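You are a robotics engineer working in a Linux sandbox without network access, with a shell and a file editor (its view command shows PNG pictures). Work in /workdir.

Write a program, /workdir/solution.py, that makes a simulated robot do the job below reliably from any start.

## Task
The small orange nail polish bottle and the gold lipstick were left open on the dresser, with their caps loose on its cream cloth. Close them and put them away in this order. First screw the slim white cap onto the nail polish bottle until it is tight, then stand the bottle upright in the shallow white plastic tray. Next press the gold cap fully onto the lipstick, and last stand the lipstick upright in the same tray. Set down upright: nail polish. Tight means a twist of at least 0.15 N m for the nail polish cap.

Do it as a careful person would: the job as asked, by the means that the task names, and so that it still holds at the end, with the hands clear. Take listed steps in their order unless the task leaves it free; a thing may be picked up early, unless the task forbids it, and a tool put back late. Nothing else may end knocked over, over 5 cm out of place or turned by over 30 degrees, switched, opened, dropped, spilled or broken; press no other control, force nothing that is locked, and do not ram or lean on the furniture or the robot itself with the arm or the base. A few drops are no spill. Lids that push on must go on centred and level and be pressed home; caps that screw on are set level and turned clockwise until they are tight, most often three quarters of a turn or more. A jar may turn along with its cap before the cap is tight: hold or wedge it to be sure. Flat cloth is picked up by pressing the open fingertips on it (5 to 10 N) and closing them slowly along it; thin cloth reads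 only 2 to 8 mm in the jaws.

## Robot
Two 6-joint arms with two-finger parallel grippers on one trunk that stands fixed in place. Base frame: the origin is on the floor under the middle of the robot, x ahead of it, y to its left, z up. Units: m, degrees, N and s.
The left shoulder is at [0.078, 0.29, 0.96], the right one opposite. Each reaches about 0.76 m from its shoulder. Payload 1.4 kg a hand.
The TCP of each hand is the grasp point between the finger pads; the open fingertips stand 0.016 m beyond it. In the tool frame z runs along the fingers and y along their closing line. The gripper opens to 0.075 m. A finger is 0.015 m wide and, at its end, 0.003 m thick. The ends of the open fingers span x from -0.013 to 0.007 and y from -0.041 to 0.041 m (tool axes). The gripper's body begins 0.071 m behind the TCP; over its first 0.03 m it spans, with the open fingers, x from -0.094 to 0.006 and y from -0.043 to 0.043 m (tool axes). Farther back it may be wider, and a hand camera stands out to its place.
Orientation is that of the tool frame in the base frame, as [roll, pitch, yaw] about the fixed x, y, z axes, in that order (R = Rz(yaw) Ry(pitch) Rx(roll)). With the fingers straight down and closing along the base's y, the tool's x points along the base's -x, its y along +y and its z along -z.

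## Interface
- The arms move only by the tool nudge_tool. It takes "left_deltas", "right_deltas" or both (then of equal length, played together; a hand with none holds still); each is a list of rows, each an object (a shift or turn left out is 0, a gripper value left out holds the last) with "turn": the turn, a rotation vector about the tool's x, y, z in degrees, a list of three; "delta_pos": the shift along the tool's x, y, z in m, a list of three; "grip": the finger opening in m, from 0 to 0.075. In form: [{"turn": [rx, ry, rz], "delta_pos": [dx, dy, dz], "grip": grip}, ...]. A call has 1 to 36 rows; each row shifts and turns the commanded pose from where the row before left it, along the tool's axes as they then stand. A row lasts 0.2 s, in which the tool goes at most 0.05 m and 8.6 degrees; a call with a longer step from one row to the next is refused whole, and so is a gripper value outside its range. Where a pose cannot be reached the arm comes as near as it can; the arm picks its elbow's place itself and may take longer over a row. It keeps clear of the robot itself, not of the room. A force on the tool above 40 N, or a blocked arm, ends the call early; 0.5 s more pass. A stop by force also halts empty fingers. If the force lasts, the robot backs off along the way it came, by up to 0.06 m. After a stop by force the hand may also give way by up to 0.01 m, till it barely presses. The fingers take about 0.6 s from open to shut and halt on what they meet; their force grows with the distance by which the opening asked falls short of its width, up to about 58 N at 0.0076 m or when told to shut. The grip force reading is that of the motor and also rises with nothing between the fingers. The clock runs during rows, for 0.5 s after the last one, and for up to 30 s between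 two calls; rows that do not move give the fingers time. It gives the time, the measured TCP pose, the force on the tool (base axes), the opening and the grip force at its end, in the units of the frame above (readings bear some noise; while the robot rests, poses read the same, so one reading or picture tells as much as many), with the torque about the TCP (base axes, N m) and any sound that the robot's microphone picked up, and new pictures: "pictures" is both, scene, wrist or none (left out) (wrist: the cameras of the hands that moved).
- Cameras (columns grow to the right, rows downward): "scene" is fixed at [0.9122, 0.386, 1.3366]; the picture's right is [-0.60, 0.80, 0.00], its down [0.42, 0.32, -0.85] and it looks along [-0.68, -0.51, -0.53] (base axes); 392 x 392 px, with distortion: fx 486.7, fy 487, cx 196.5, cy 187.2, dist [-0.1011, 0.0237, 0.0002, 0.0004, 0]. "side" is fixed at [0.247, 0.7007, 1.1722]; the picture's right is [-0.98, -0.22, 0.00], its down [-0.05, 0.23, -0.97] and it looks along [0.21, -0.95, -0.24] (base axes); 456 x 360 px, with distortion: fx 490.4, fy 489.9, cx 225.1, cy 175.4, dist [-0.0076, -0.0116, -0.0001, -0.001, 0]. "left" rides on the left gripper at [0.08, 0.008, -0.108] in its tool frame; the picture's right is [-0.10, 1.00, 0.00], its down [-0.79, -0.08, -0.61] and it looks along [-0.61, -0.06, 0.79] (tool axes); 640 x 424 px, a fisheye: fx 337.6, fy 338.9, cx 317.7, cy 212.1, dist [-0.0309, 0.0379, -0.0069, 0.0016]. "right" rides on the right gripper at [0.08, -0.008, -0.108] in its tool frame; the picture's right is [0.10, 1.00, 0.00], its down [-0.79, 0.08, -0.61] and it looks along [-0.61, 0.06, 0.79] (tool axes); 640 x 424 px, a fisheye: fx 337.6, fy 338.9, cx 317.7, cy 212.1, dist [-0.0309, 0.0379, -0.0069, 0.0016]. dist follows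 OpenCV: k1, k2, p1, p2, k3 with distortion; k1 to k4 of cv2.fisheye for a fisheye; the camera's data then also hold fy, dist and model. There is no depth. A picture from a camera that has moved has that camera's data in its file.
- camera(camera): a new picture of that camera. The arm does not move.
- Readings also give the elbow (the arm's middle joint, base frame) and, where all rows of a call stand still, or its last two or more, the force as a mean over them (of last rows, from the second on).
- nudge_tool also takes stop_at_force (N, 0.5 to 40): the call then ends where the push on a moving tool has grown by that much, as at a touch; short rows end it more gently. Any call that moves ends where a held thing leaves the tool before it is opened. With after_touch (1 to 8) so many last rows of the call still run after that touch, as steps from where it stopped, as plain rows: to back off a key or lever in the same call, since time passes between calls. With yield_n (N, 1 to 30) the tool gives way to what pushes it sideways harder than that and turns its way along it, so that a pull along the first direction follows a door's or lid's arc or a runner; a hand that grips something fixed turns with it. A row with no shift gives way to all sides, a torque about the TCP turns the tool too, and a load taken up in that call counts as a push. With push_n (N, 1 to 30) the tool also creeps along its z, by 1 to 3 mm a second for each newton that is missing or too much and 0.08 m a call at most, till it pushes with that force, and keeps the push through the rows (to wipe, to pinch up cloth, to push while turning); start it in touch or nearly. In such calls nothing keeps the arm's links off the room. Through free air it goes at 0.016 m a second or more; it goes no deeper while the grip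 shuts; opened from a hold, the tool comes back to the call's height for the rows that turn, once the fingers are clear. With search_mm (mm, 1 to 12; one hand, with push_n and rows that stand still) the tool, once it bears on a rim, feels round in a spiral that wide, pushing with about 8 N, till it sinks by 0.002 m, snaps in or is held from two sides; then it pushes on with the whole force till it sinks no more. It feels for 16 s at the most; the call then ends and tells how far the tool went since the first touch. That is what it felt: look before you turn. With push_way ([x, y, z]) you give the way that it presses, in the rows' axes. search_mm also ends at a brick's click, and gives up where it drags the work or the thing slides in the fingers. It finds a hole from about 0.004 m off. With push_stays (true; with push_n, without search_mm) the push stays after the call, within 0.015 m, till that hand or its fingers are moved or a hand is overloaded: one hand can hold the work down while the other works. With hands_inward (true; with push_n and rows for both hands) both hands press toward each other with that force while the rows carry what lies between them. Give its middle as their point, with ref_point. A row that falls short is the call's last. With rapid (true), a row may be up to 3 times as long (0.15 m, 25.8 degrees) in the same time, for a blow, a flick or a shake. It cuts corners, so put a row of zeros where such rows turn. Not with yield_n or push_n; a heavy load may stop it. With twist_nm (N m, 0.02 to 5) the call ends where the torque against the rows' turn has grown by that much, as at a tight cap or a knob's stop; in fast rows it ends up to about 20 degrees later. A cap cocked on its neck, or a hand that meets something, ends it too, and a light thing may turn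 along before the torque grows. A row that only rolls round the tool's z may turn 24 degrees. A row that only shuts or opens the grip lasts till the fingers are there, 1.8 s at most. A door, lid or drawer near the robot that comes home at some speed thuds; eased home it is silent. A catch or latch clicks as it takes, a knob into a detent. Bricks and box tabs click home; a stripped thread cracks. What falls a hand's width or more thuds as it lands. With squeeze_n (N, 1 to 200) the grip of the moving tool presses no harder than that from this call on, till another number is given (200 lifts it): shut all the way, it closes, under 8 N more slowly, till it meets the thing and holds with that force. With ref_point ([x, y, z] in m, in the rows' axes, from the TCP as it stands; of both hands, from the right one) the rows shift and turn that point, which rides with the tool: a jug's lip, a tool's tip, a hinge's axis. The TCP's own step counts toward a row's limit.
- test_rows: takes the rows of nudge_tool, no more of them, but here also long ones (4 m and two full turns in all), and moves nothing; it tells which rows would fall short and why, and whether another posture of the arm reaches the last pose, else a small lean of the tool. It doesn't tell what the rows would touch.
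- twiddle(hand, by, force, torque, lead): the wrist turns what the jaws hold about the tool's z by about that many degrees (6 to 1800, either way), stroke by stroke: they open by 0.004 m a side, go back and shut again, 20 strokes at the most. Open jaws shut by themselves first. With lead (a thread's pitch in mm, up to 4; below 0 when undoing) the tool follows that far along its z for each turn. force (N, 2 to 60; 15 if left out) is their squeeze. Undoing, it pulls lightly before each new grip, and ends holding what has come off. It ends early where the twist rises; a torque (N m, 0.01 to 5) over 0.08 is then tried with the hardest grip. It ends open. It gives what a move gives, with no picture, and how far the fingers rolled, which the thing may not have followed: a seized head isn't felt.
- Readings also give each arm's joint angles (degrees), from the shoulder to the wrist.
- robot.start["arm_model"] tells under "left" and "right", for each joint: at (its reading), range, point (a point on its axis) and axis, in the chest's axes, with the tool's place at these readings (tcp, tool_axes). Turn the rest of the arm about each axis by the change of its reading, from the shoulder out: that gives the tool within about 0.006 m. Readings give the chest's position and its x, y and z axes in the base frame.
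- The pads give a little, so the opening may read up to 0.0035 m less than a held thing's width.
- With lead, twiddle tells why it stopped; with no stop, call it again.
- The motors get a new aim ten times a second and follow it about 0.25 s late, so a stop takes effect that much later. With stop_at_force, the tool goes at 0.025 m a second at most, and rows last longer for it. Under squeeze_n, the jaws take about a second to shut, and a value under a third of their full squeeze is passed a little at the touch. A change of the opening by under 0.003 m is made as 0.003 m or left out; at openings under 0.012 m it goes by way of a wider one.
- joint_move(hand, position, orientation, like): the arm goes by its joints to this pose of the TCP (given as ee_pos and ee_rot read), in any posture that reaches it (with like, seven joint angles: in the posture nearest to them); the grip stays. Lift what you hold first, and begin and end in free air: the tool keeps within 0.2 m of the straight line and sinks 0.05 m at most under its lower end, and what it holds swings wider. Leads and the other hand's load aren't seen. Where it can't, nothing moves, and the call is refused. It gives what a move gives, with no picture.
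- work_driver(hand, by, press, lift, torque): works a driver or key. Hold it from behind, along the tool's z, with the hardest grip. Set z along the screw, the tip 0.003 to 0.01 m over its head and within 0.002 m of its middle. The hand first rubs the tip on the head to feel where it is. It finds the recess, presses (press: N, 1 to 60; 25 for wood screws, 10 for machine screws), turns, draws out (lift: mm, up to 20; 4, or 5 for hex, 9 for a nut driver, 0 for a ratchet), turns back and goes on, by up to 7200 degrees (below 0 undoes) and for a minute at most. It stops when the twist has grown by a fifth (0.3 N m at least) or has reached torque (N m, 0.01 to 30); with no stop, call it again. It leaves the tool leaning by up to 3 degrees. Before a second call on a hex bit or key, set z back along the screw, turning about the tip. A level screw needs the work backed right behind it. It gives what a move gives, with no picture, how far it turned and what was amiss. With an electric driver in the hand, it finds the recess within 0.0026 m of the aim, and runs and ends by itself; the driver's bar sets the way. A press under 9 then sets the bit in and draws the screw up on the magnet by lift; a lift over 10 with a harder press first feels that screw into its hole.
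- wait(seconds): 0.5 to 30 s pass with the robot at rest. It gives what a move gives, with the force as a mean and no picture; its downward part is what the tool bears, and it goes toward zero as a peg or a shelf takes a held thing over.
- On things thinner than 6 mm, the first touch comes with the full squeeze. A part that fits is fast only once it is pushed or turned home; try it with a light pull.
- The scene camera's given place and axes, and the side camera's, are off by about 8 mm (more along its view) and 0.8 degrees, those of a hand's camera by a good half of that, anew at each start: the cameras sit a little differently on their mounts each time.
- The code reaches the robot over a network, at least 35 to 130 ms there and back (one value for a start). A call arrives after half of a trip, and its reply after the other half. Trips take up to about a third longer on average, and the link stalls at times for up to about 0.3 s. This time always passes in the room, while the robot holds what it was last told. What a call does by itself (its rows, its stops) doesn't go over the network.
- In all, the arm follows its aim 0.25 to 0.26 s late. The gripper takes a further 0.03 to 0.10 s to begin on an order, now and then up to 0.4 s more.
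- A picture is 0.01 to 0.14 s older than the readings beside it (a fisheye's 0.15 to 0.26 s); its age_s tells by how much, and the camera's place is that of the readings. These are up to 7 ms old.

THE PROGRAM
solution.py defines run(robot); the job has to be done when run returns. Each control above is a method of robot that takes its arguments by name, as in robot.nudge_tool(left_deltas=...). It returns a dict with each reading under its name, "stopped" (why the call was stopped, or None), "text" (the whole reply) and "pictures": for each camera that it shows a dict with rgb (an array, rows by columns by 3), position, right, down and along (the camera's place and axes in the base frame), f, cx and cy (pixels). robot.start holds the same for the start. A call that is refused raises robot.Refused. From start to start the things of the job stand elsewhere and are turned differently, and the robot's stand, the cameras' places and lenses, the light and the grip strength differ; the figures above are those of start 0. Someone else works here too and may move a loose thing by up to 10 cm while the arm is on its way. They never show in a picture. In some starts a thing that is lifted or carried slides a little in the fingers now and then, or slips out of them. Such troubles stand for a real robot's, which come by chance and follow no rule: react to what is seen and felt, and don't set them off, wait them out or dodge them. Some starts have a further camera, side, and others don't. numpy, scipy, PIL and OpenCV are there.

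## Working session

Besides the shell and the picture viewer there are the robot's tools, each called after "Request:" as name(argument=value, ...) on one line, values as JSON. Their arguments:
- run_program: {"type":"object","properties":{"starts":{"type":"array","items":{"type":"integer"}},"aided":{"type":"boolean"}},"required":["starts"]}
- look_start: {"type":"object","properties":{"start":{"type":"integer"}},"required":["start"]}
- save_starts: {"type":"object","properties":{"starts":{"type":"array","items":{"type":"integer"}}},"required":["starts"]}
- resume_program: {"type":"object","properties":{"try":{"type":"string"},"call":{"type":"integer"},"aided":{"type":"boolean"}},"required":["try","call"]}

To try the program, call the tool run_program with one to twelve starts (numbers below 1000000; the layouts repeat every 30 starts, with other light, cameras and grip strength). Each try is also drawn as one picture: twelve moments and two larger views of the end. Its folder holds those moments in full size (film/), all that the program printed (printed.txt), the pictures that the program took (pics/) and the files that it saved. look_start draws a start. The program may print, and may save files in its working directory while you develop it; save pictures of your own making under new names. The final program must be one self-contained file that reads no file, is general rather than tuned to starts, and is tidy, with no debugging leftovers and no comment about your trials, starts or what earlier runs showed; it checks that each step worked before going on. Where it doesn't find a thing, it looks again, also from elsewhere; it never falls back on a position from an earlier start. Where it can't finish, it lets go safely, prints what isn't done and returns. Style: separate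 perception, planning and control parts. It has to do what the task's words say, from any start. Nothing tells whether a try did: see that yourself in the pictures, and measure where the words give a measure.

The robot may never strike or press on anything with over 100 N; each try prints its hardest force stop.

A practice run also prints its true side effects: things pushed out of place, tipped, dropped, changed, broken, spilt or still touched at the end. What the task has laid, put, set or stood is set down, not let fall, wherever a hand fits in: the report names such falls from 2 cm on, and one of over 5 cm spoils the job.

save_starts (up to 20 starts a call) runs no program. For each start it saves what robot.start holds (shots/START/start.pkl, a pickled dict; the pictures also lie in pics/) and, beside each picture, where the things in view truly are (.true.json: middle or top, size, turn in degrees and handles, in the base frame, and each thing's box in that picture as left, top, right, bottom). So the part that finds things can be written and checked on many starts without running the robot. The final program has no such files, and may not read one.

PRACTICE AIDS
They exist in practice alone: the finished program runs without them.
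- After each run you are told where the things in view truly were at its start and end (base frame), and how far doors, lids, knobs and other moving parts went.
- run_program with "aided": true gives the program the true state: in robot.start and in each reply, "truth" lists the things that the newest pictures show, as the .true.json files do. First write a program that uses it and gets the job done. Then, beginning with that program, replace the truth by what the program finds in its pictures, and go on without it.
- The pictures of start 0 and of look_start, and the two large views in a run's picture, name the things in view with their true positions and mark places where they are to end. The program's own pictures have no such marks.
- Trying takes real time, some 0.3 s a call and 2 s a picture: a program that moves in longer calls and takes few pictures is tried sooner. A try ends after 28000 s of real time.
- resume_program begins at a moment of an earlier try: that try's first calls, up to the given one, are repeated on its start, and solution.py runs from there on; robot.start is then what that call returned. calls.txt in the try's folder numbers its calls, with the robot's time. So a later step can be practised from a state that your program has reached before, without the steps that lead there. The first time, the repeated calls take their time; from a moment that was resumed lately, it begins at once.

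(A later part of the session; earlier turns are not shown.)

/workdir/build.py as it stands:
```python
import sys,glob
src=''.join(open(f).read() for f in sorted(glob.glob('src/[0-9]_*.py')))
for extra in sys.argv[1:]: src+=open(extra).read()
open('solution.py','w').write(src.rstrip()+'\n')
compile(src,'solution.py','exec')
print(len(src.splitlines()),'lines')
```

Request:
run_program(starts=[256,257,258,259,260,261,262,263,264,265,266,1006], aided=true)

```text
start 256: the program ran to its end; ended at 427 s after 276 calls; force stops 0; side effects: none; picture: runs/041_start256/film.png
truly, at the start (base frame, m): nail polish middle [0.467, 0.05, 0.824], turned 105.0 degrees; pod tray top [0.362, -0.075, 0.806], turned -145.0 degrees; lipstick middle [0.568, -0.029, 0.835], turned -50.0 degrees; music box winding key middle [0.381, -0.16, 0.842], turned to -0.0 degrees (shut 0.0, open 360.0); music box swan middle [0.451, -0.198, 0.915], turned to 0.1 degrees (shut 0.0, open 360.0); pod tray middle [0.362, -0.075, 0.819], turned -145.0 degrees; music box middle [0.452, -0.2, 0.835], turned -120.0 degrees; silk flower basket middle [0.574, -0.215, 0.961], turned -50.0 degrees; nail polish cap middle [0.597, 0.153, 0.818], turned -50.0 degrees
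truly, at the end (base frame, m): nail polish middle [0.335, -0.094, 0.828], turned 133.0 degrees; pod tray top [0.362, -0.075, 0.806], turned -145.0 degrees; lipstick middle [0.391, -0.057, 0.839], turned -64.0 degrees; nail polish cap middle [0.335, -0.094, 0.859], turned 56.0 degrees; music box winding key middle [0.381, -0.16, 0.842], turned to 0.0 degrees (shut 0.0, open 360.0); music box swan middle [0.451, -0.198, 0.915], turned to 0.1 degrees (shut 0.0, open 360.0); lipstick cap middle [0.391, -0.057, 0.855], turned -77.0 degrees; pod tray middle [0.362, -0.075, 0.819], turned -145.0 degrees; music box middle [0.452, -0.2, 0.835], turned -120.0 degrees; silk flower basket middle [0.574, -0.215, 0.961], turned -50.0 degrees
truly, parts that move: music box winding key turns from 0 (shut) to 360 (open) degrees: -0 at the start, -0 to -0 on the way, 0 at the end; music box swan turns from 0 (shut) to 360 (open) degrees: 0.1 at the start, 0.1 to 0.1 on the way, 0.1 at the end; dresser lamp knob turns from 0 (shut) to 90 (open) degrees: 0 at the start, 0 to 0 on the way, 0 at the end; dresser top right drawer slides from 0 (shut) to 349 (open) mm: 0 at the start, 0 to 0 on the way, 0 at the end
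Done.
calls 276 cpu 41

start 257: the program ran to its end; ended at 392 s after 249 calls; force stops 0; side effects: none; picture: runs/041_start257/film.png
truly, at the start (base frame, m): nail polish middle [0.452, -0.013, 0.824], turned 83.0 degrees; pod tray top [0.365, -0.112, 0.806], turned 39.0 degrees; lipstick middle [0.553, -0.09, 0.835], turned -51.0 degrees; music box swan middle [0.43, -0.256, 0.915], turned to 0.1 degrees (shut 0.0, open 360.0); music box winding key middle [0.362, -0.216, 0.842], turned to -0.0 degrees (shut 0.0, open 360.0); pod tray middle [0.365, -0.112, 0.819], turned 39.0 degrees; music box middle [0.431, -0.258, 0.835], turned -121.0 degrees; silk flower basket middle [0.553, -0.276, 0.961], turned -51.0 degrees; nail polish cap middle [0.586, 0.092, 0.818], turned -51.0 degrees; lipstick cap middle [0.649, 0.014, 0.824], turned -51.0 degrees
truly, at the end (base frame, m): nail polish middle [0.338, -0.134, 0.828], turned 100.0 degrees; pod tray top [0.365, -0.112, 0.806], turned 39.0 degrees; lipstick middle [0.394, -0.094, 0.839], turned -64.0 degrees; nail polish cap middle [0.338, -0.134, 0.859], turned 44.0 degrees; music box winding key middle [0.362, -0.216, 0.842], turned to 0.0 degrees (shut 0.0, open 360.0); music box swan middle [0.431, -0.256, 0.915], turned to 0.1 degrees (shut 0.0, open 360.0); lipstick cap middle [0.394, -0.094, 0.855], turned -73.0 degrees; pod tray middle [0.365, -0.112, 0.819], turned 39.0 degrees; music box middle [0.432, -0.258, 0.835], turned -121.0 degrees; silk flower basket middle [0.553, -0.276, 0.961], turned -51.0 degrees
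truly, parts that move: music box swan turns from 0 (shut) to 360 (open) degrees: 0.1 at the start, 0.1 to 0.1 on the way, 0.1 at the end; music box winding key turns from 0 (shut) to 360 (open) degrees: -0 at the start, -0 to -0 on the way, 0 at the end; dresser lamp knob turns from 0 (shut) to 90 (open) degrees: 0 at the start, 0 to 0 on the way, 0 at the end; dresser top right drawer slides from 0 (shut) to 349 (open) mm: 0 at the start, 0 to 0 on the way, 0 at the end
Done.
calls 249 cpu 36

start 258: the program ran to its end; ended at 361 s after 244 calls; force stops 0; side effects: none; picture: runs/041_start258/film.png
truly, at the start (base frame, m): nail polish middle [0.521, 0.032, 0.824], turned 122.0 degrees; pod tray top [0.406, -0.097, 0.806], turned 44.0 degrees; lipstick middle [0.551, -0.058, 0.835], turned -14.0 degrees; music box winding key middle [0.412, -0.201, 0.842], turned to -0.0 degrees (shut 0.0, open 360.0); pod tray middle [0.406, -0.097, 0.819], turned 44.0 degrees; music box swan middle [0.484, -0.235, 0.915], turned to 0.1 degrees (shut 0.0, open 360.0); music box middle [0.485, -0.236, 0.835], turned -116.0 degrees; nail polish cap middle [0.609, 0.125, 0.818], turned -46.0 degrees; silk flower basket middle [0.608, -0.244, 0.961], turned -46.0 degrees
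truly, at the end (base frame, m): nail polish middle [0.382, -0.123, 0.828], turned 124.0 degrees; lipstick middle [0.433, -0.074, 0.839], turned -24.0 degrees; nail polish cap middle [0.382, -0.123, 0.859], turned 39.0 degrees; music box winding key middle [0.412, -0.201, 0.842], turned to 0.0 degrees (shut 0.0, open 360.0); music box swan middle [0.484, -0.235, 0.915], turned to 0.1 degrees (shut 0.0, open 360.0); lipstick cap middle [0.433, -0.074, 0.855], turned -68.0 degrees; pod tray middle [0.406, -0.097, 0.819], turned 44.0 degrees; music box middle [0.485, -0.237, 0.835], turned -116.0 degrees; silk flower basket middle [0.608, -0.244, 0.961], turned -46.0 degrees
truly, parts that move: music box winding key turns from 0 (shut) to 360 (open) degrees: -0 at the start, -0 to -0 on the way, 0 at the end; music box swan turns from 0 (shut) to 360 (open) degrees: 0.1 at the start, 0.1 to 0.1 on the way, 0.1 at the end; dresser lamp knob turns from 0 (shut) to 90 (open) degrees: 0 at the start, 0 to 0 on the way, 0 at the end; dresser top right drawer slides from 0 (shut) to 349 (open) mm: 0 at the start, 0 to 0 on the way, 0 at the end
Done.
calls 244 cpu 36

start 259: the program ran to its end; ended at 394 s after 263 calls; force stops 0; side effects: none; picture: runs/041_start259/film.png
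truly, at the start (base frame, m): nail polish middle [0.472, 0.039, 0.824], turned -82.0 degrees; pod tray top [0.403, -0.075, 0.806], turned 43.0 degrees; lipstick middle [0.583, -0.015, 0.835], turned -55.0 degrees; music box winding key middle [0.408, -0.179, 0.842], turned to -0.0 degrees (shut 0.0, open 360.0); pod tray middle [0.403, -0.075, 0.819], turned 43.0 degrees; music box swan middle [0.479, -0.213, 0.915], turned to 0.1 degrees (shut 0.0, open 360.0); music box middle [0.48, -0.215, 0.835], turned -117.0 degrees; nail polish cap middle [0.609, 0.145, 0.818], turned -47.0 degrees; silk flower basket middle [0.603, -0.224, 0.961], turned -47.0 degrees; lipstick cap middle [0.677, 0.071, 0.824], turned -47.0 degrees
truly, at the end (base frame, m): nail polish middle [0.381, -0.101, 0.828], turned -64.0 degrees; pod tray top [0.403, -0.075, 0.806], turned 43.0 degrees; lipstick middle [0.432, -0.052, 0.839], turned -67.0 degrees; nail polish cap middle [0.381, -0.101, 0.859], turned 49.0 degrees; music box winding key middle [0.408, -0.179, 0.842], turned to -0.0 degrees (shut 0.0, open 360.0); music box swan middle [0.479, -0.213, 0.915], turned to 0.1 degrees (shut 0.0, open 360.0); pod tray middle [0.403, -0.075, 0.819], turned 43.0 degrees; lipstick cap middle [0.432, -0.052, 0.855], turned -70.0 degrees; music box middle [0.48, -0.215, 0.835], turned -117.0 degrees; silk flower basket middle [0.603, -0.224, 0.961], turned -47.0 degrees
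truly, parts that move: music box winding key turns from 0 (shut) to 360 (open) degrees: -0 at the start, -0 to -0 on the way, -0 at the end; music box swan turns from 0 (shut) to 360 (open) degrees: 0.1 at the start, 0.1 to 0.1 on the way, 0.1 at the end; dresser lamp knob turns from 0 (shut) to 90 (open) degrees: 0 at the start, 0 to 0 on the way, 0 at the end; dresser top right drawer slides from 0 (shut) to 349 (open) mm: 0 at the start, 0 to 0 on the way, 0 at the end; dresser top left drawer slides from 0 (shut) to 349 (open) mm: 0 at the start, 0 to 0 on the way, 0 at the end
Done.
calls 263 cpu 38

start 260: the program ran to its end; ended at 388 s after 267 calls; force stops 0; side effects: none; picture: runs/041_start260/film.png
truly, at the start (base frame, m): nail polish middle [0.465, 0.028, 0.824], turned 36.0 degrees; pod tray top [0.372, -0.116, 0.806], turned 45.0 degrees; lipstick middle [0.541, -0.058, 0.835], turned -77.0 degrees; music box winding key middle [0.379, -0.219, 0.842], turned to -0.0 degrees (shut 0.0, open 360.0); music box swan middle [0.451, -0.253, 0.915], turned to 0.1 degrees (shut 0.0, open 360.0); pod tray middle [0.372, -0.116, 0.819], turned 45.0 degrees; music box middle [0.453, -0.254, 0.835], turned -115.0 degrees; nail polish cap middle [0.572, 0.108, 0.818], turned -45.0 degrees; silk flower basket middle [0.576, -0.26, 0.961], turned -45.0 degrees; lipstick cap middle [0.642, 0.037, 0.824], turned -45.0 degrees; dresser lamp middle [0.739, -0.114, 1.031], turned -135.0 degrees
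truly, at the end (base frame, m): nail polish middle [0.347, -0.145, 0.828], turned 56.0 degrees; pod tray top [0.372, -0.116, 0.806], turned 44.0 degrees; lipstick middle [0.402, -0.096, 0.839], turned -89.0 degrees; nail polish cap middle [0.347, -0.145, 0.859], turned 49.0 degrees; music box winding key middle [0.379, -0.219, 0.842], turned to 0.0 degrees (shut 0.0, open 360.0); music box swan middle [0.451, -0.253, 0.915], turned to 0.1 degrees (shut 0.0, open 360.0); lipstick cap middle [0.402, -0.096, 0.855], turned -70.0 degrees; pod tray middle [0.372, -0.116, 0.819], turned 44.0 degrees; music box middle [0.453, -0.254, 0.835], turned -115.0 degrees; silk flower basket middle [0.576, -0.26, 0.961], turned -45.0 degrees
truly, parts that move: music box winding key turns from 0 (shut) to 360 (open) degrees: -0 at the start, -0 to -0 on the way, 0 at the end; music box swan turns from 0 (shut) to 360 (open) degrees: 0.1 at the start, 0.1 to 0.1 on the way, 0.1 at the end; dresser lamp knob turns from 0 (shut) to 90 (open) degrees: 0 at the start, 0 to 0 on the way, 0 at the end; dresser top right drawer slides from 0 (shut) to 349 (open) mm: 0 at the start, 0 to 0 on the way, 0 at the end; dresser top left drawer slides from 0 (shut) to 349 (open) mm: 0 at the start, 0 to 0 on the way, 0 at the end
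Done.
calls 267 cpu 35

start 261: the program ran to its end; ended at 400 s after 257 calls; force stops 0; side effects: none; picture: runs/041_start261/film.png
truly, at the start (base frame, m): nail polish middle [0.579, 0.066, 0.824], turned 121.0 degrees; pod tray top [0.459, -0.06, 0.806], turned 48.0 degrees; lipstick middle [0.64, -0.007, 0.835], turned -42.0 degrees; music box winding key middle [0.473, -0.163, 0.842], turned to -0.0 degrees (shut 0.0, open 360.0); pod tray middle [0.459, -0.06, 0.819], turned 48.0 degrees; music box swan middle [0.547, -0.191, 0.915], turned to 0.1 degrees (shut 0.0, open 360.0); music box middle [0.549, -0.193, 0.835], turned -112.0 degrees; nail polish cap middle [0.644, 0.177, 0.818], turned -42.0 degrees
truly, at the end (base frame, m): nail polish middle [0.44, -0.091, 0.828], turned 137.0 degrees; pod tray top [0.459, -0.06, 0.806], turned 48.0 degrees; lipstick middle [0.489, -0.035, 0.839], turned -51.0 degrees; nail polish cap middle [0.44, -0.091, 0.859], turned 56.0 degrees; music box winding key middle [0.473, -0.163, 0.842], turned to -0.0 degrees (shut 0.0, open 360.0); music box swan middle [0.548, -0.191, 0.915], turned to 0.1 degrees (shut 0.0, open 360.0); pod tray middle [0.459, -0.06, 0.819], turned 48.0 degrees; lipstick cap middle [0.489, -0.035, 0.855], turned -82.0 degrees; music box middle [0.549, -0.193, 0.835], turned -112.0 degrees
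truly, parts that move: music box winding key turns from 0 (shut) to 360 (open) degrees: -0 at the start, -0 to -0 on the way, -0 at the end; music box swan turns from 0 (shut) to 360 (open) degrees: 0.1 at the start, 0.1 to 0.1 on the way, 0.1 at the end; dresser lamp knob turns from 0 (shut) to 90 (open) degrees: 0 at the start, 0 to 0 on the way, 0 at the end; dresser top right drawer slides from 0 (shut) to 349 (open) mm: 0 at the start, 0 to 0 on the way, 0 at the end
Trying to screw the white cap tight: the right hand cannot reach [ 0.41 -0.09  0.96]
Done.
calls 257 cpu 39

start 262: the program ran to its end; ended at 331 s after 219 calls; force stops 0; side effects: none; picture: runs/041_start262/film.png
truly, at the start (base frame, m): nail polish middle [0.488, 0.12, 0.824], turned -47.0 degrees; pod tray top [0.39, -0.028, 0.806], turned 49.0 degrees; lipstick middle [0.537, 0.031, 0.835], turned 101.0 degrees; music box winding key middle [0.406, -0.131, 0.842], turned to -0.0 degrees (shut 0.0, open 360.0); music box swan middle [0.48, -0.158, 0.915], turned to 0.1 degrees (shut 0.0, open 360.0); music box middle [0.482, -0.159, 0.835], turned -111.0 degrees; pod tray middle [0.39, -0.028, 0.819], turned 49.0 degrees; nail polish cap middle [0.57, 0.213, 0.818], turned -41.0 degrees; silk flower basket middle [0.605, -0.155, 0.961], turned -41.0 degrees; lipstick cap middle [0.646, 0.147, 0.824], turned -41.0 degrees
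truly, at the end (base frame, m): nail polish middle [0.368, -0.056, 0.828], turned -29.0 degrees; lipstick middle [0.416, -0.002, 0.839], turned 90.0 degrees; nail polish cap middle [0.368, -0.056, 0.859], turned 63.0 degrees; music box winding key middle [0.406, -0.131, 0.842], turned to -0.0 degrees (shut 0.0, open 360.0); music box swan middle [0.48, -0.158, 0.915], turned to 0.1 degrees (shut 0.0, open 360.0); music box middle [0.482, -0.159, 0.835], turned -111.0 degrees; pod tray middle [0.39, -0.028, 0.819], turned 49.0 degrees; lipstick cap middle [0.416, -0.002, 0.855], turned -65.0 degrees; silk flower basket middle [0.605, -0.155, 0.961], turned -41.0 degrees
truly, parts that move: music box winding key turns from 0 (shut) to 360 (open) degrees: -0 at the start, -0 to -0 on the way, -0 at the end; music box swan turns from 0 (shut) to 360 (open) degrees: 0.1 at the start, 0.1 to 0.1 on the way, 0.1 at the end; dresser lamp knob turns from 0 (shut) to 90 (open) degrees: 0 at the start, 0 to 0 on the way, 0 at the end; dresser top right drawer slides from 0 (shut) to 349 (open) mm: 0 at the start, 0 to 0 on the way, 0 at the end
Done.
calls 219 cpu 35

start 263: the program ran to its end; ended at 391 s after 272 calls; force stops 0; side effects: none; picture: runs/041_start263/film.png
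truly, at the start (base frame, m): nail polish middle [0.566, 0.075, 0.824], turned -108.0 degrees; pod tray top [0.403, -0.089, 0.806], turned 41.0 degrees; lipstick middle [0.555, -0.012, 0.835], turned -34.0 degrees; music box winding key middle [0.452, -0.163, 0.842], turned to -0.0 degrees (shut 0.0, open 360.0); pod tray middle [0.403, -0.089, 0.819], turned 41.0 degrees; music box swan middle [0.525, -0.194, 0.915], turned to 0.1 degrees (shut 0.0, open 360.0); music box middle [0.526, -0.196, 0.835], turned -114.0 degrees; silk flower basket middle [0.649, -0.199, 0.961], turned -44.0 degrees; nail polish cap middle [0.636, 0.17, 0.818], turned -44.0 degrees
truly, at the end (base frame, m): nail polish middle [0.378, -0.116, 0.828], turned -103.0 degrees; pod tray top [0.403, -0.089, 0.806], turned 41.0 degrees; lipstick middle [0.43, -0.067, 0.839], turned -47.0 degrees; nail polish cap middle [0.378, -0.116, 0.859], turned 44.0 degrees; music box winding key middle [0.452, -0.163, 0.842], turned to -0.0 degrees (shut 0.0, open 360.0); lipstick cap middle [0.43, -0.067, 0.855], turned -72.0 degrees; pod tray middle [0.403, -0.089, 0.819], turned 41.0 degrees; music box swan middle [0.525, -0.194, 0.915], turned to 0.1 degrees (shut 0.0, open 360.0); music box middle [0.526, -0.196, 0.835], turned -114.0 degrees
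truly, parts that move: music box winding key turns from 0 (shut) to 360 (open) degrees: -0 at the start, -0 to -0 on the way, -0 at the end; music box swan turns from 0 (shut) to 360 (open) degrees: 0.1 at the start, 0.1 to 0.1 on the way, 0.1 at the end; dresser lamp knob turns from 0 (shut) to 90 (open) degrees: 0 at the start, 0 to 0 on the way, 0 at the end; dresser top right drawer slides from 0 (shut) to 349 (open) mm: 0 at the start, 0 to 0 on the way, 0 at the end; dresser top left drawer slides from 0 (shut) to 349 (open) mm: 0 at the start, 0 to 0 on the way, 0 at the end
Done.
calls 272 cpu 37

start 264: the program ran to its end; ended at 355 s after 239 calls; force stops 0; side effects: none; picture: runs/041_start264/film.png
truly, at the start (base frame, m): nail polish middle [0.504, 0.029, 0.824], turned 106.0 degrees; pod tray top [0.345, -0.136, 0.806], turned -134.0 degrees; lipstick middle [0.57, -0.054, 0.835], turned -46.0 degrees; pod tray middle [0.345, -0.136, 0.819], turned -134.0 degrees; music box winding key middle [0.39, -0.196, 0.842], turned to -0.0 degrees (shut 0.0, open 360.0); music box swan middle [0.462, -0.23, 0.915], turned to 0.1 degrees (shut 0.0, open 360.0); music box middle [0.463, -0.232, 0.835], turned -116.0 degrees; nail polish cap middle [0.588, 0.129, 0.818], turned -46.0 degrees; silk flower basket middle [0.586, -0.24, 0.961], turned -46.0 degrees; lipstick cap middle [0.657, 0.057, 0.824], turned -46.0 degrees
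truly, at the end (base frame, m): nail polish middle [0.322, -0.164, 0.828], turned 124.0 degrees; pod tray top [0.345, -0.136, 0.806], turned -134.0 degrees; lipstick middle [0.372, -0.117, 0.839], turned -65.0 degrees; nail polish cap middle [0.322, -0.164, 0.859], turned 49.0 degrees; lipstick cap middle [0.372, -0.117, 0.855], turned -76.0 degrees; music box winding key middle [0.39, -0.196, 0.842], turned to -0.0 degrees (shut 0.0, open 360.0); pod tray middle [0.345, -0.136, 0.819], turned -134.0 degrees; music box swan middle [0.462, -0.23, 0.915], turned to 0.1 degrees (shut 0.0, open 360.0); music box middle [0.463, -0.232, 0.835], turned -116.0 degrees; silk flower basket middle [0.586, -0.24, 0.961], turned -46.0 degrees
truly, parts that move: music box winding key turns from 0 (shut) to 360 (open) degrees: -0 at the start, -0 to -0 on the way, -0 at the end; music box swan turns from 0 (shut) to 360 (open) degrees: 0.1 at the start, 0.1 to 0.1 on the way, 0.1 at the end; dresser lamp knob turns from 0 (shut) to 90 (open) degrees: 0 at the start, 0 to 0 on the way, 0 at the end; dresser top right drawer slides from 0 (shut) to 349 (open) mm: 0 at the start, 0 to 0 on the way, 0 at the end
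Done.
calls 239 cpu 34

start 265: the program ran to its end; ended at 374 s after 264 calls; force stops 0; side effects: none; picture: runs/041_start265/film.png
truly, at the start (base frame, m): nail polish middle [0.508, 0.062, 0.824], turned -23.0 degrees; pod tray top [0.401, -0.079, 0.806], turned 52.0 degrees; lipstick middle [0.524, -0.049, 0.835], turned -135.0 degrees; pod tray middle [0.401, -0.079, 0.819], turned 52.0 degrees; music box winding key middle [0.421, -0.18, 0.842], turned to -0.0 degrees (shut 0.0, open 360.0); music box swan middle [0.497, -0.204, 0.915], turned to 0.1 degrees (shut 0.0, open 360.0); music box middle [0.499, -0.206, 0.835], turned -108.0 degrees; nail polish cap middle [0.571, 0.17, 0.818], turned -38.0 degrees; lipstick cap middle [0.649, 0.108, 0.824], turned -38.0 degrees; silk flower basket middle [0.621, -0.196, 0.961], turned -38.0 degrees
truly, at the end (base frame, m): nail polish middle [0.381, -0.108, 0.828], turned -6.0 degrees; pod tray top [0.401, -0.079, 0.806], turned 52.0 degrees; lipstick middle [0.426, -0.054, 0.839], turned -142.0 degrees; nail polish cap middle [0.381, -0.108, 0.859], turned 49.0 degrees; music box winding key middle [0.422, -0.18, 0.842], turned to -0.0 degrees (shut 0.0, open 360.0); music box swan middle [0.497, -0.204, 0.915], turned to 0.1 degrees (shut 0.0, open 360.0); lipstick cap middle [0.426, -0.054, 0.855], turned -61.0 degrees; pod tray middle [0.401, -0.079, 0.819], turned 52.0 degrees; music box middle [0.499, -0.206, 0.835], turned -108.0 degrees
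truly, parts that move: music box winding key turns from 0 (shut) to 360 (open) degrees: -0 at the start, -0 to -0 on the way, -0 at the end; music box swan turns from 0 (shut) to 360 (open) degrees: 0.1 at the start, 0.1 to 0.1 on the way, 0.1 at the end; dresser lamp knob turns from 0 (shut) to 90 (open) degrees: 0 at the start, 0 to 0 on the way, 0 at the end; dresser top right drawer slides from 0 (shut) to 349 (open) mm: 0 at the start, 0 to 0 on the way, 0 at the end; dresser top left drawer slides from 0 (shut) to 349 (open) mm: 0 at the start, 0 to 0 on the way, 0 at the end
Done.
calls 264 cpu 36

start 266: the program ran to its end; ended at 396 s after 268 calls; force stops 0; side effects: none; picture: runs/041_start266/film.png
truly, at the start (base frame, m): nail polish middle [0.525, -0.048, 0.824], turned 103.0 degrees; pod tray top [0.391, -0.161, 0.806], turned 42.0 degrees; lipstick middle [0.576, -0.129, 0.835], turned -48.0 degrees; music box winding key middle [0.393, -0.265, 0.842], turned to -0.0 degrees (shut 0.0, open 360.0); pod tray middle [0.391, -0.161, 0.819], turned 42.0 degrees; music box swan middle [0.464, -0.301, 0.915], turned to 0.1 degrees (shut 0.0, open 360.0); music box middle [0.465, -0.303, 0.835], turned -118.0 degrees; silk flower basket middle [0.587, -0.314, 0.961], turned -48.0 degrees; nail polish cap middle [0.6, 0.054, 0.818], turned -48.0 degrees
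truly, at the end (base frame, m): nail polish middle [0.367, -0.189, 0.828], turned 116.0 degrees; pod tray top [0.391, -0.162, 0.806], turned 42.0 degrees; lipstick middle [0.421, -0.141, 0.839], turned -59.0 degrees; nail polish cap middle [0.367, -0.189, 0.859], turned 46.0 degrees; music box winding key middle [0.393, -0.265, 0.842], turned to -0.0 degrees (shut 0.0, open 360.0); lipstick cap middle [0.421, -0.141, 0.855], turned -69.0 degrees; pod tray middle [0.391, -0.162, 0.819], turned 42.0 degrees; music box swan middle [0.464, -0.301, 0.915], turned to 0.1 degrees (shut 0.0, open 360.0); music box middle [0.465, -0.303, 0.835], turned -118.0 degrees; silk flower basket middle [0.587, -0.314, 0.961], turned -48.0 degrees
truly, parts that move: music box winding key turns from 0 (shut) to 360 (open) degrees: -0 at the start, -0 to -0 on the way, -0 at the end; music box swan turns from 0 (shut) to 360 (open) degrees: 0.1 at the start, 0.1 to 0.1 on the way, 0.1 at the end; dresser lamp knob turns from 0 (shut) to 90 (open) degrees: 0 at the start, 0 to 0 on the way, 0 at the end; dresser top right drawer slides from 0 (shut) to 349 (open) mm: 0 at the start, 0 to 0 on the way, 0 at the end; dresser top left drawer slides from 0 (shut) to 349 (open) mm: 0 at the start, 0 to 0 on the way, 0 at the end
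Done.
calls 268 cpu 36

start 1006: the program ran to its end; ended at 369 s after 246 calls; force stops 0; side effects: none; picture: runs/041_start1006/film.png
truly, at the start (base frame, m): nail polish middle [0.467, 0.05, 0.824], turned 105.0 degrees; pod tray top [0.362, -0.075, 0.806], turned -145.0 degrees; lipstick middle [0.568, -0.029, 0.835], turned -50.0 degrees; music box winding key middle [0.381, -0.16, 0.842], turned to -0.0 degrees (shut 0.0, open 360.0); music box swan middle [0.451, -0.198, 0.915], turned to 0.1 degrees (shut 0.0, open 360.0); pod tray middle [0.362, -0.075, 0.819], turned -145.0 degrees; music box middle [0.452, -0.2, 0.835], turned -120.0 degrees; nail polish cap middle [0.597, 0.153, 0.818], turned -50.0 degrees; silk flower basket middle [0.574, -0.215, 0.961], turned -50.0 degrees; lipstick cap middle [0.662, 0.077, 0.824], turned -50.0 degrees
truly, at the end (base frame, m): nail polish middle [0.333, -0.092, 0.828], turned 134.0 degrees; lipstick middle [0.393, -0.061, 0.839], turned -63.0 degrees; nail polish cap middle [0.333, -0.092, 0.859], turned 61.0 degrees; music box winding key middle [0.381, -0.16, 0.842], turned to 0.0 degrees (shut 0.0, open 360.0); lipstick cap middle [0.393, -0.061, 0.855], turned -77.0 degrees; music box swan middle [0.451, -0.198, 0.915], turned to 0.1 degrees (shut 0.0, open 360.0); pod tray middle [0.362, -0.075, 0.819], turned -145.0 degrees; music box middle [0.452, -0.2, 0.835], turned -120.0 degrees; silk flower basket middle [0.574, -0.215, 0.961], turned -50.0 degrees
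truly, parts that move: music box winding key turns from 0 (shut) to 360 (open) degrees: -0 at the start, -0 to -0 on the way, 0 at the end; music box swan turns from 0 (shut) to 360 (open) degrees: 0.1 at the start, 0.1 to 0.1 on the way, 0.1 at the end; dresser lamp knob turns from 0 (shut) to 90 (open) degrees: 0 at the start, 0 to 0 on the way, 0 at the end; dresser top right drawer slides from 0 (shut) to 349 (open) mm: 0 at the start, 0 to 0 on the way, 0 at the end
Done.
calls 246 cpu 35
```

```bash
cd /workdir && ls && python3 build.py && cmp solution.py solution_v5_final.py && wc -l solution.py && grep -n "open(\|pickle\|truth\|import " solution.py
```

```text
a1.py
a10.py
a11.py
a12.py
a13.py
a14.py
a15.py
a2.py
a3.py
a4.py
a5.py
a6.py
a7.py
a8.py
a9.py
a9b.py
a9c.py
att.py
build.py
ck.py
data
dev.py
devlib.py
e1.py
e10.py
e2.py
e3.py
e4.py
e5.py
e6.py
e7.py
e8.py
e9.py
ecommon.py
ed.py
exp.py
f2.py
f3.py
f4.py
fc.py
fing.py
fing2.py
finger.pkl
fs.py
ft.py
h1.py
h2.py
h3.py
h4.py
hg.py
hh.py
inj.py
kin.py
lay.py
lg.py
m1.py
m2.py
mont.py
mv.py
o1.txt
o2.txt
off.py
off2.py
off3.py
ov.py
p1.py
p2.py
p3.py
p4.py
p5.py
pics
plot.py
pr.py
prof.pkl
prof.py
r1.py
rc.py
rsim.py
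runs
s1.py
s2.py
s3.py
sfm.py
sh.py
shots
show.py
sim.py
sl.py
solution.py
solution_v2_final.py
solution_v5_final.py
src
src_old
src_v1
src_v2
src_v3
src_v4
src_v5
start0
t1.py
t10.py
t11.py
t2.py
t3.py
t4.py
t5.py
t6.py
t7.py
t8.py
t9.py
t_det.py
tr.sh
un.py
vis.py
x.py
y.py
2276 lines
2274 solution.py
6:from contextlib import suppress
7:from itertools import product
8:from operator import itemgetter
10:import cv2
11:import numpy as np
12:from scipy.spatial import KDTree
13:from scipy.spatial.distance import cdist
14:from scipy.spatial.transform import Rotation
```

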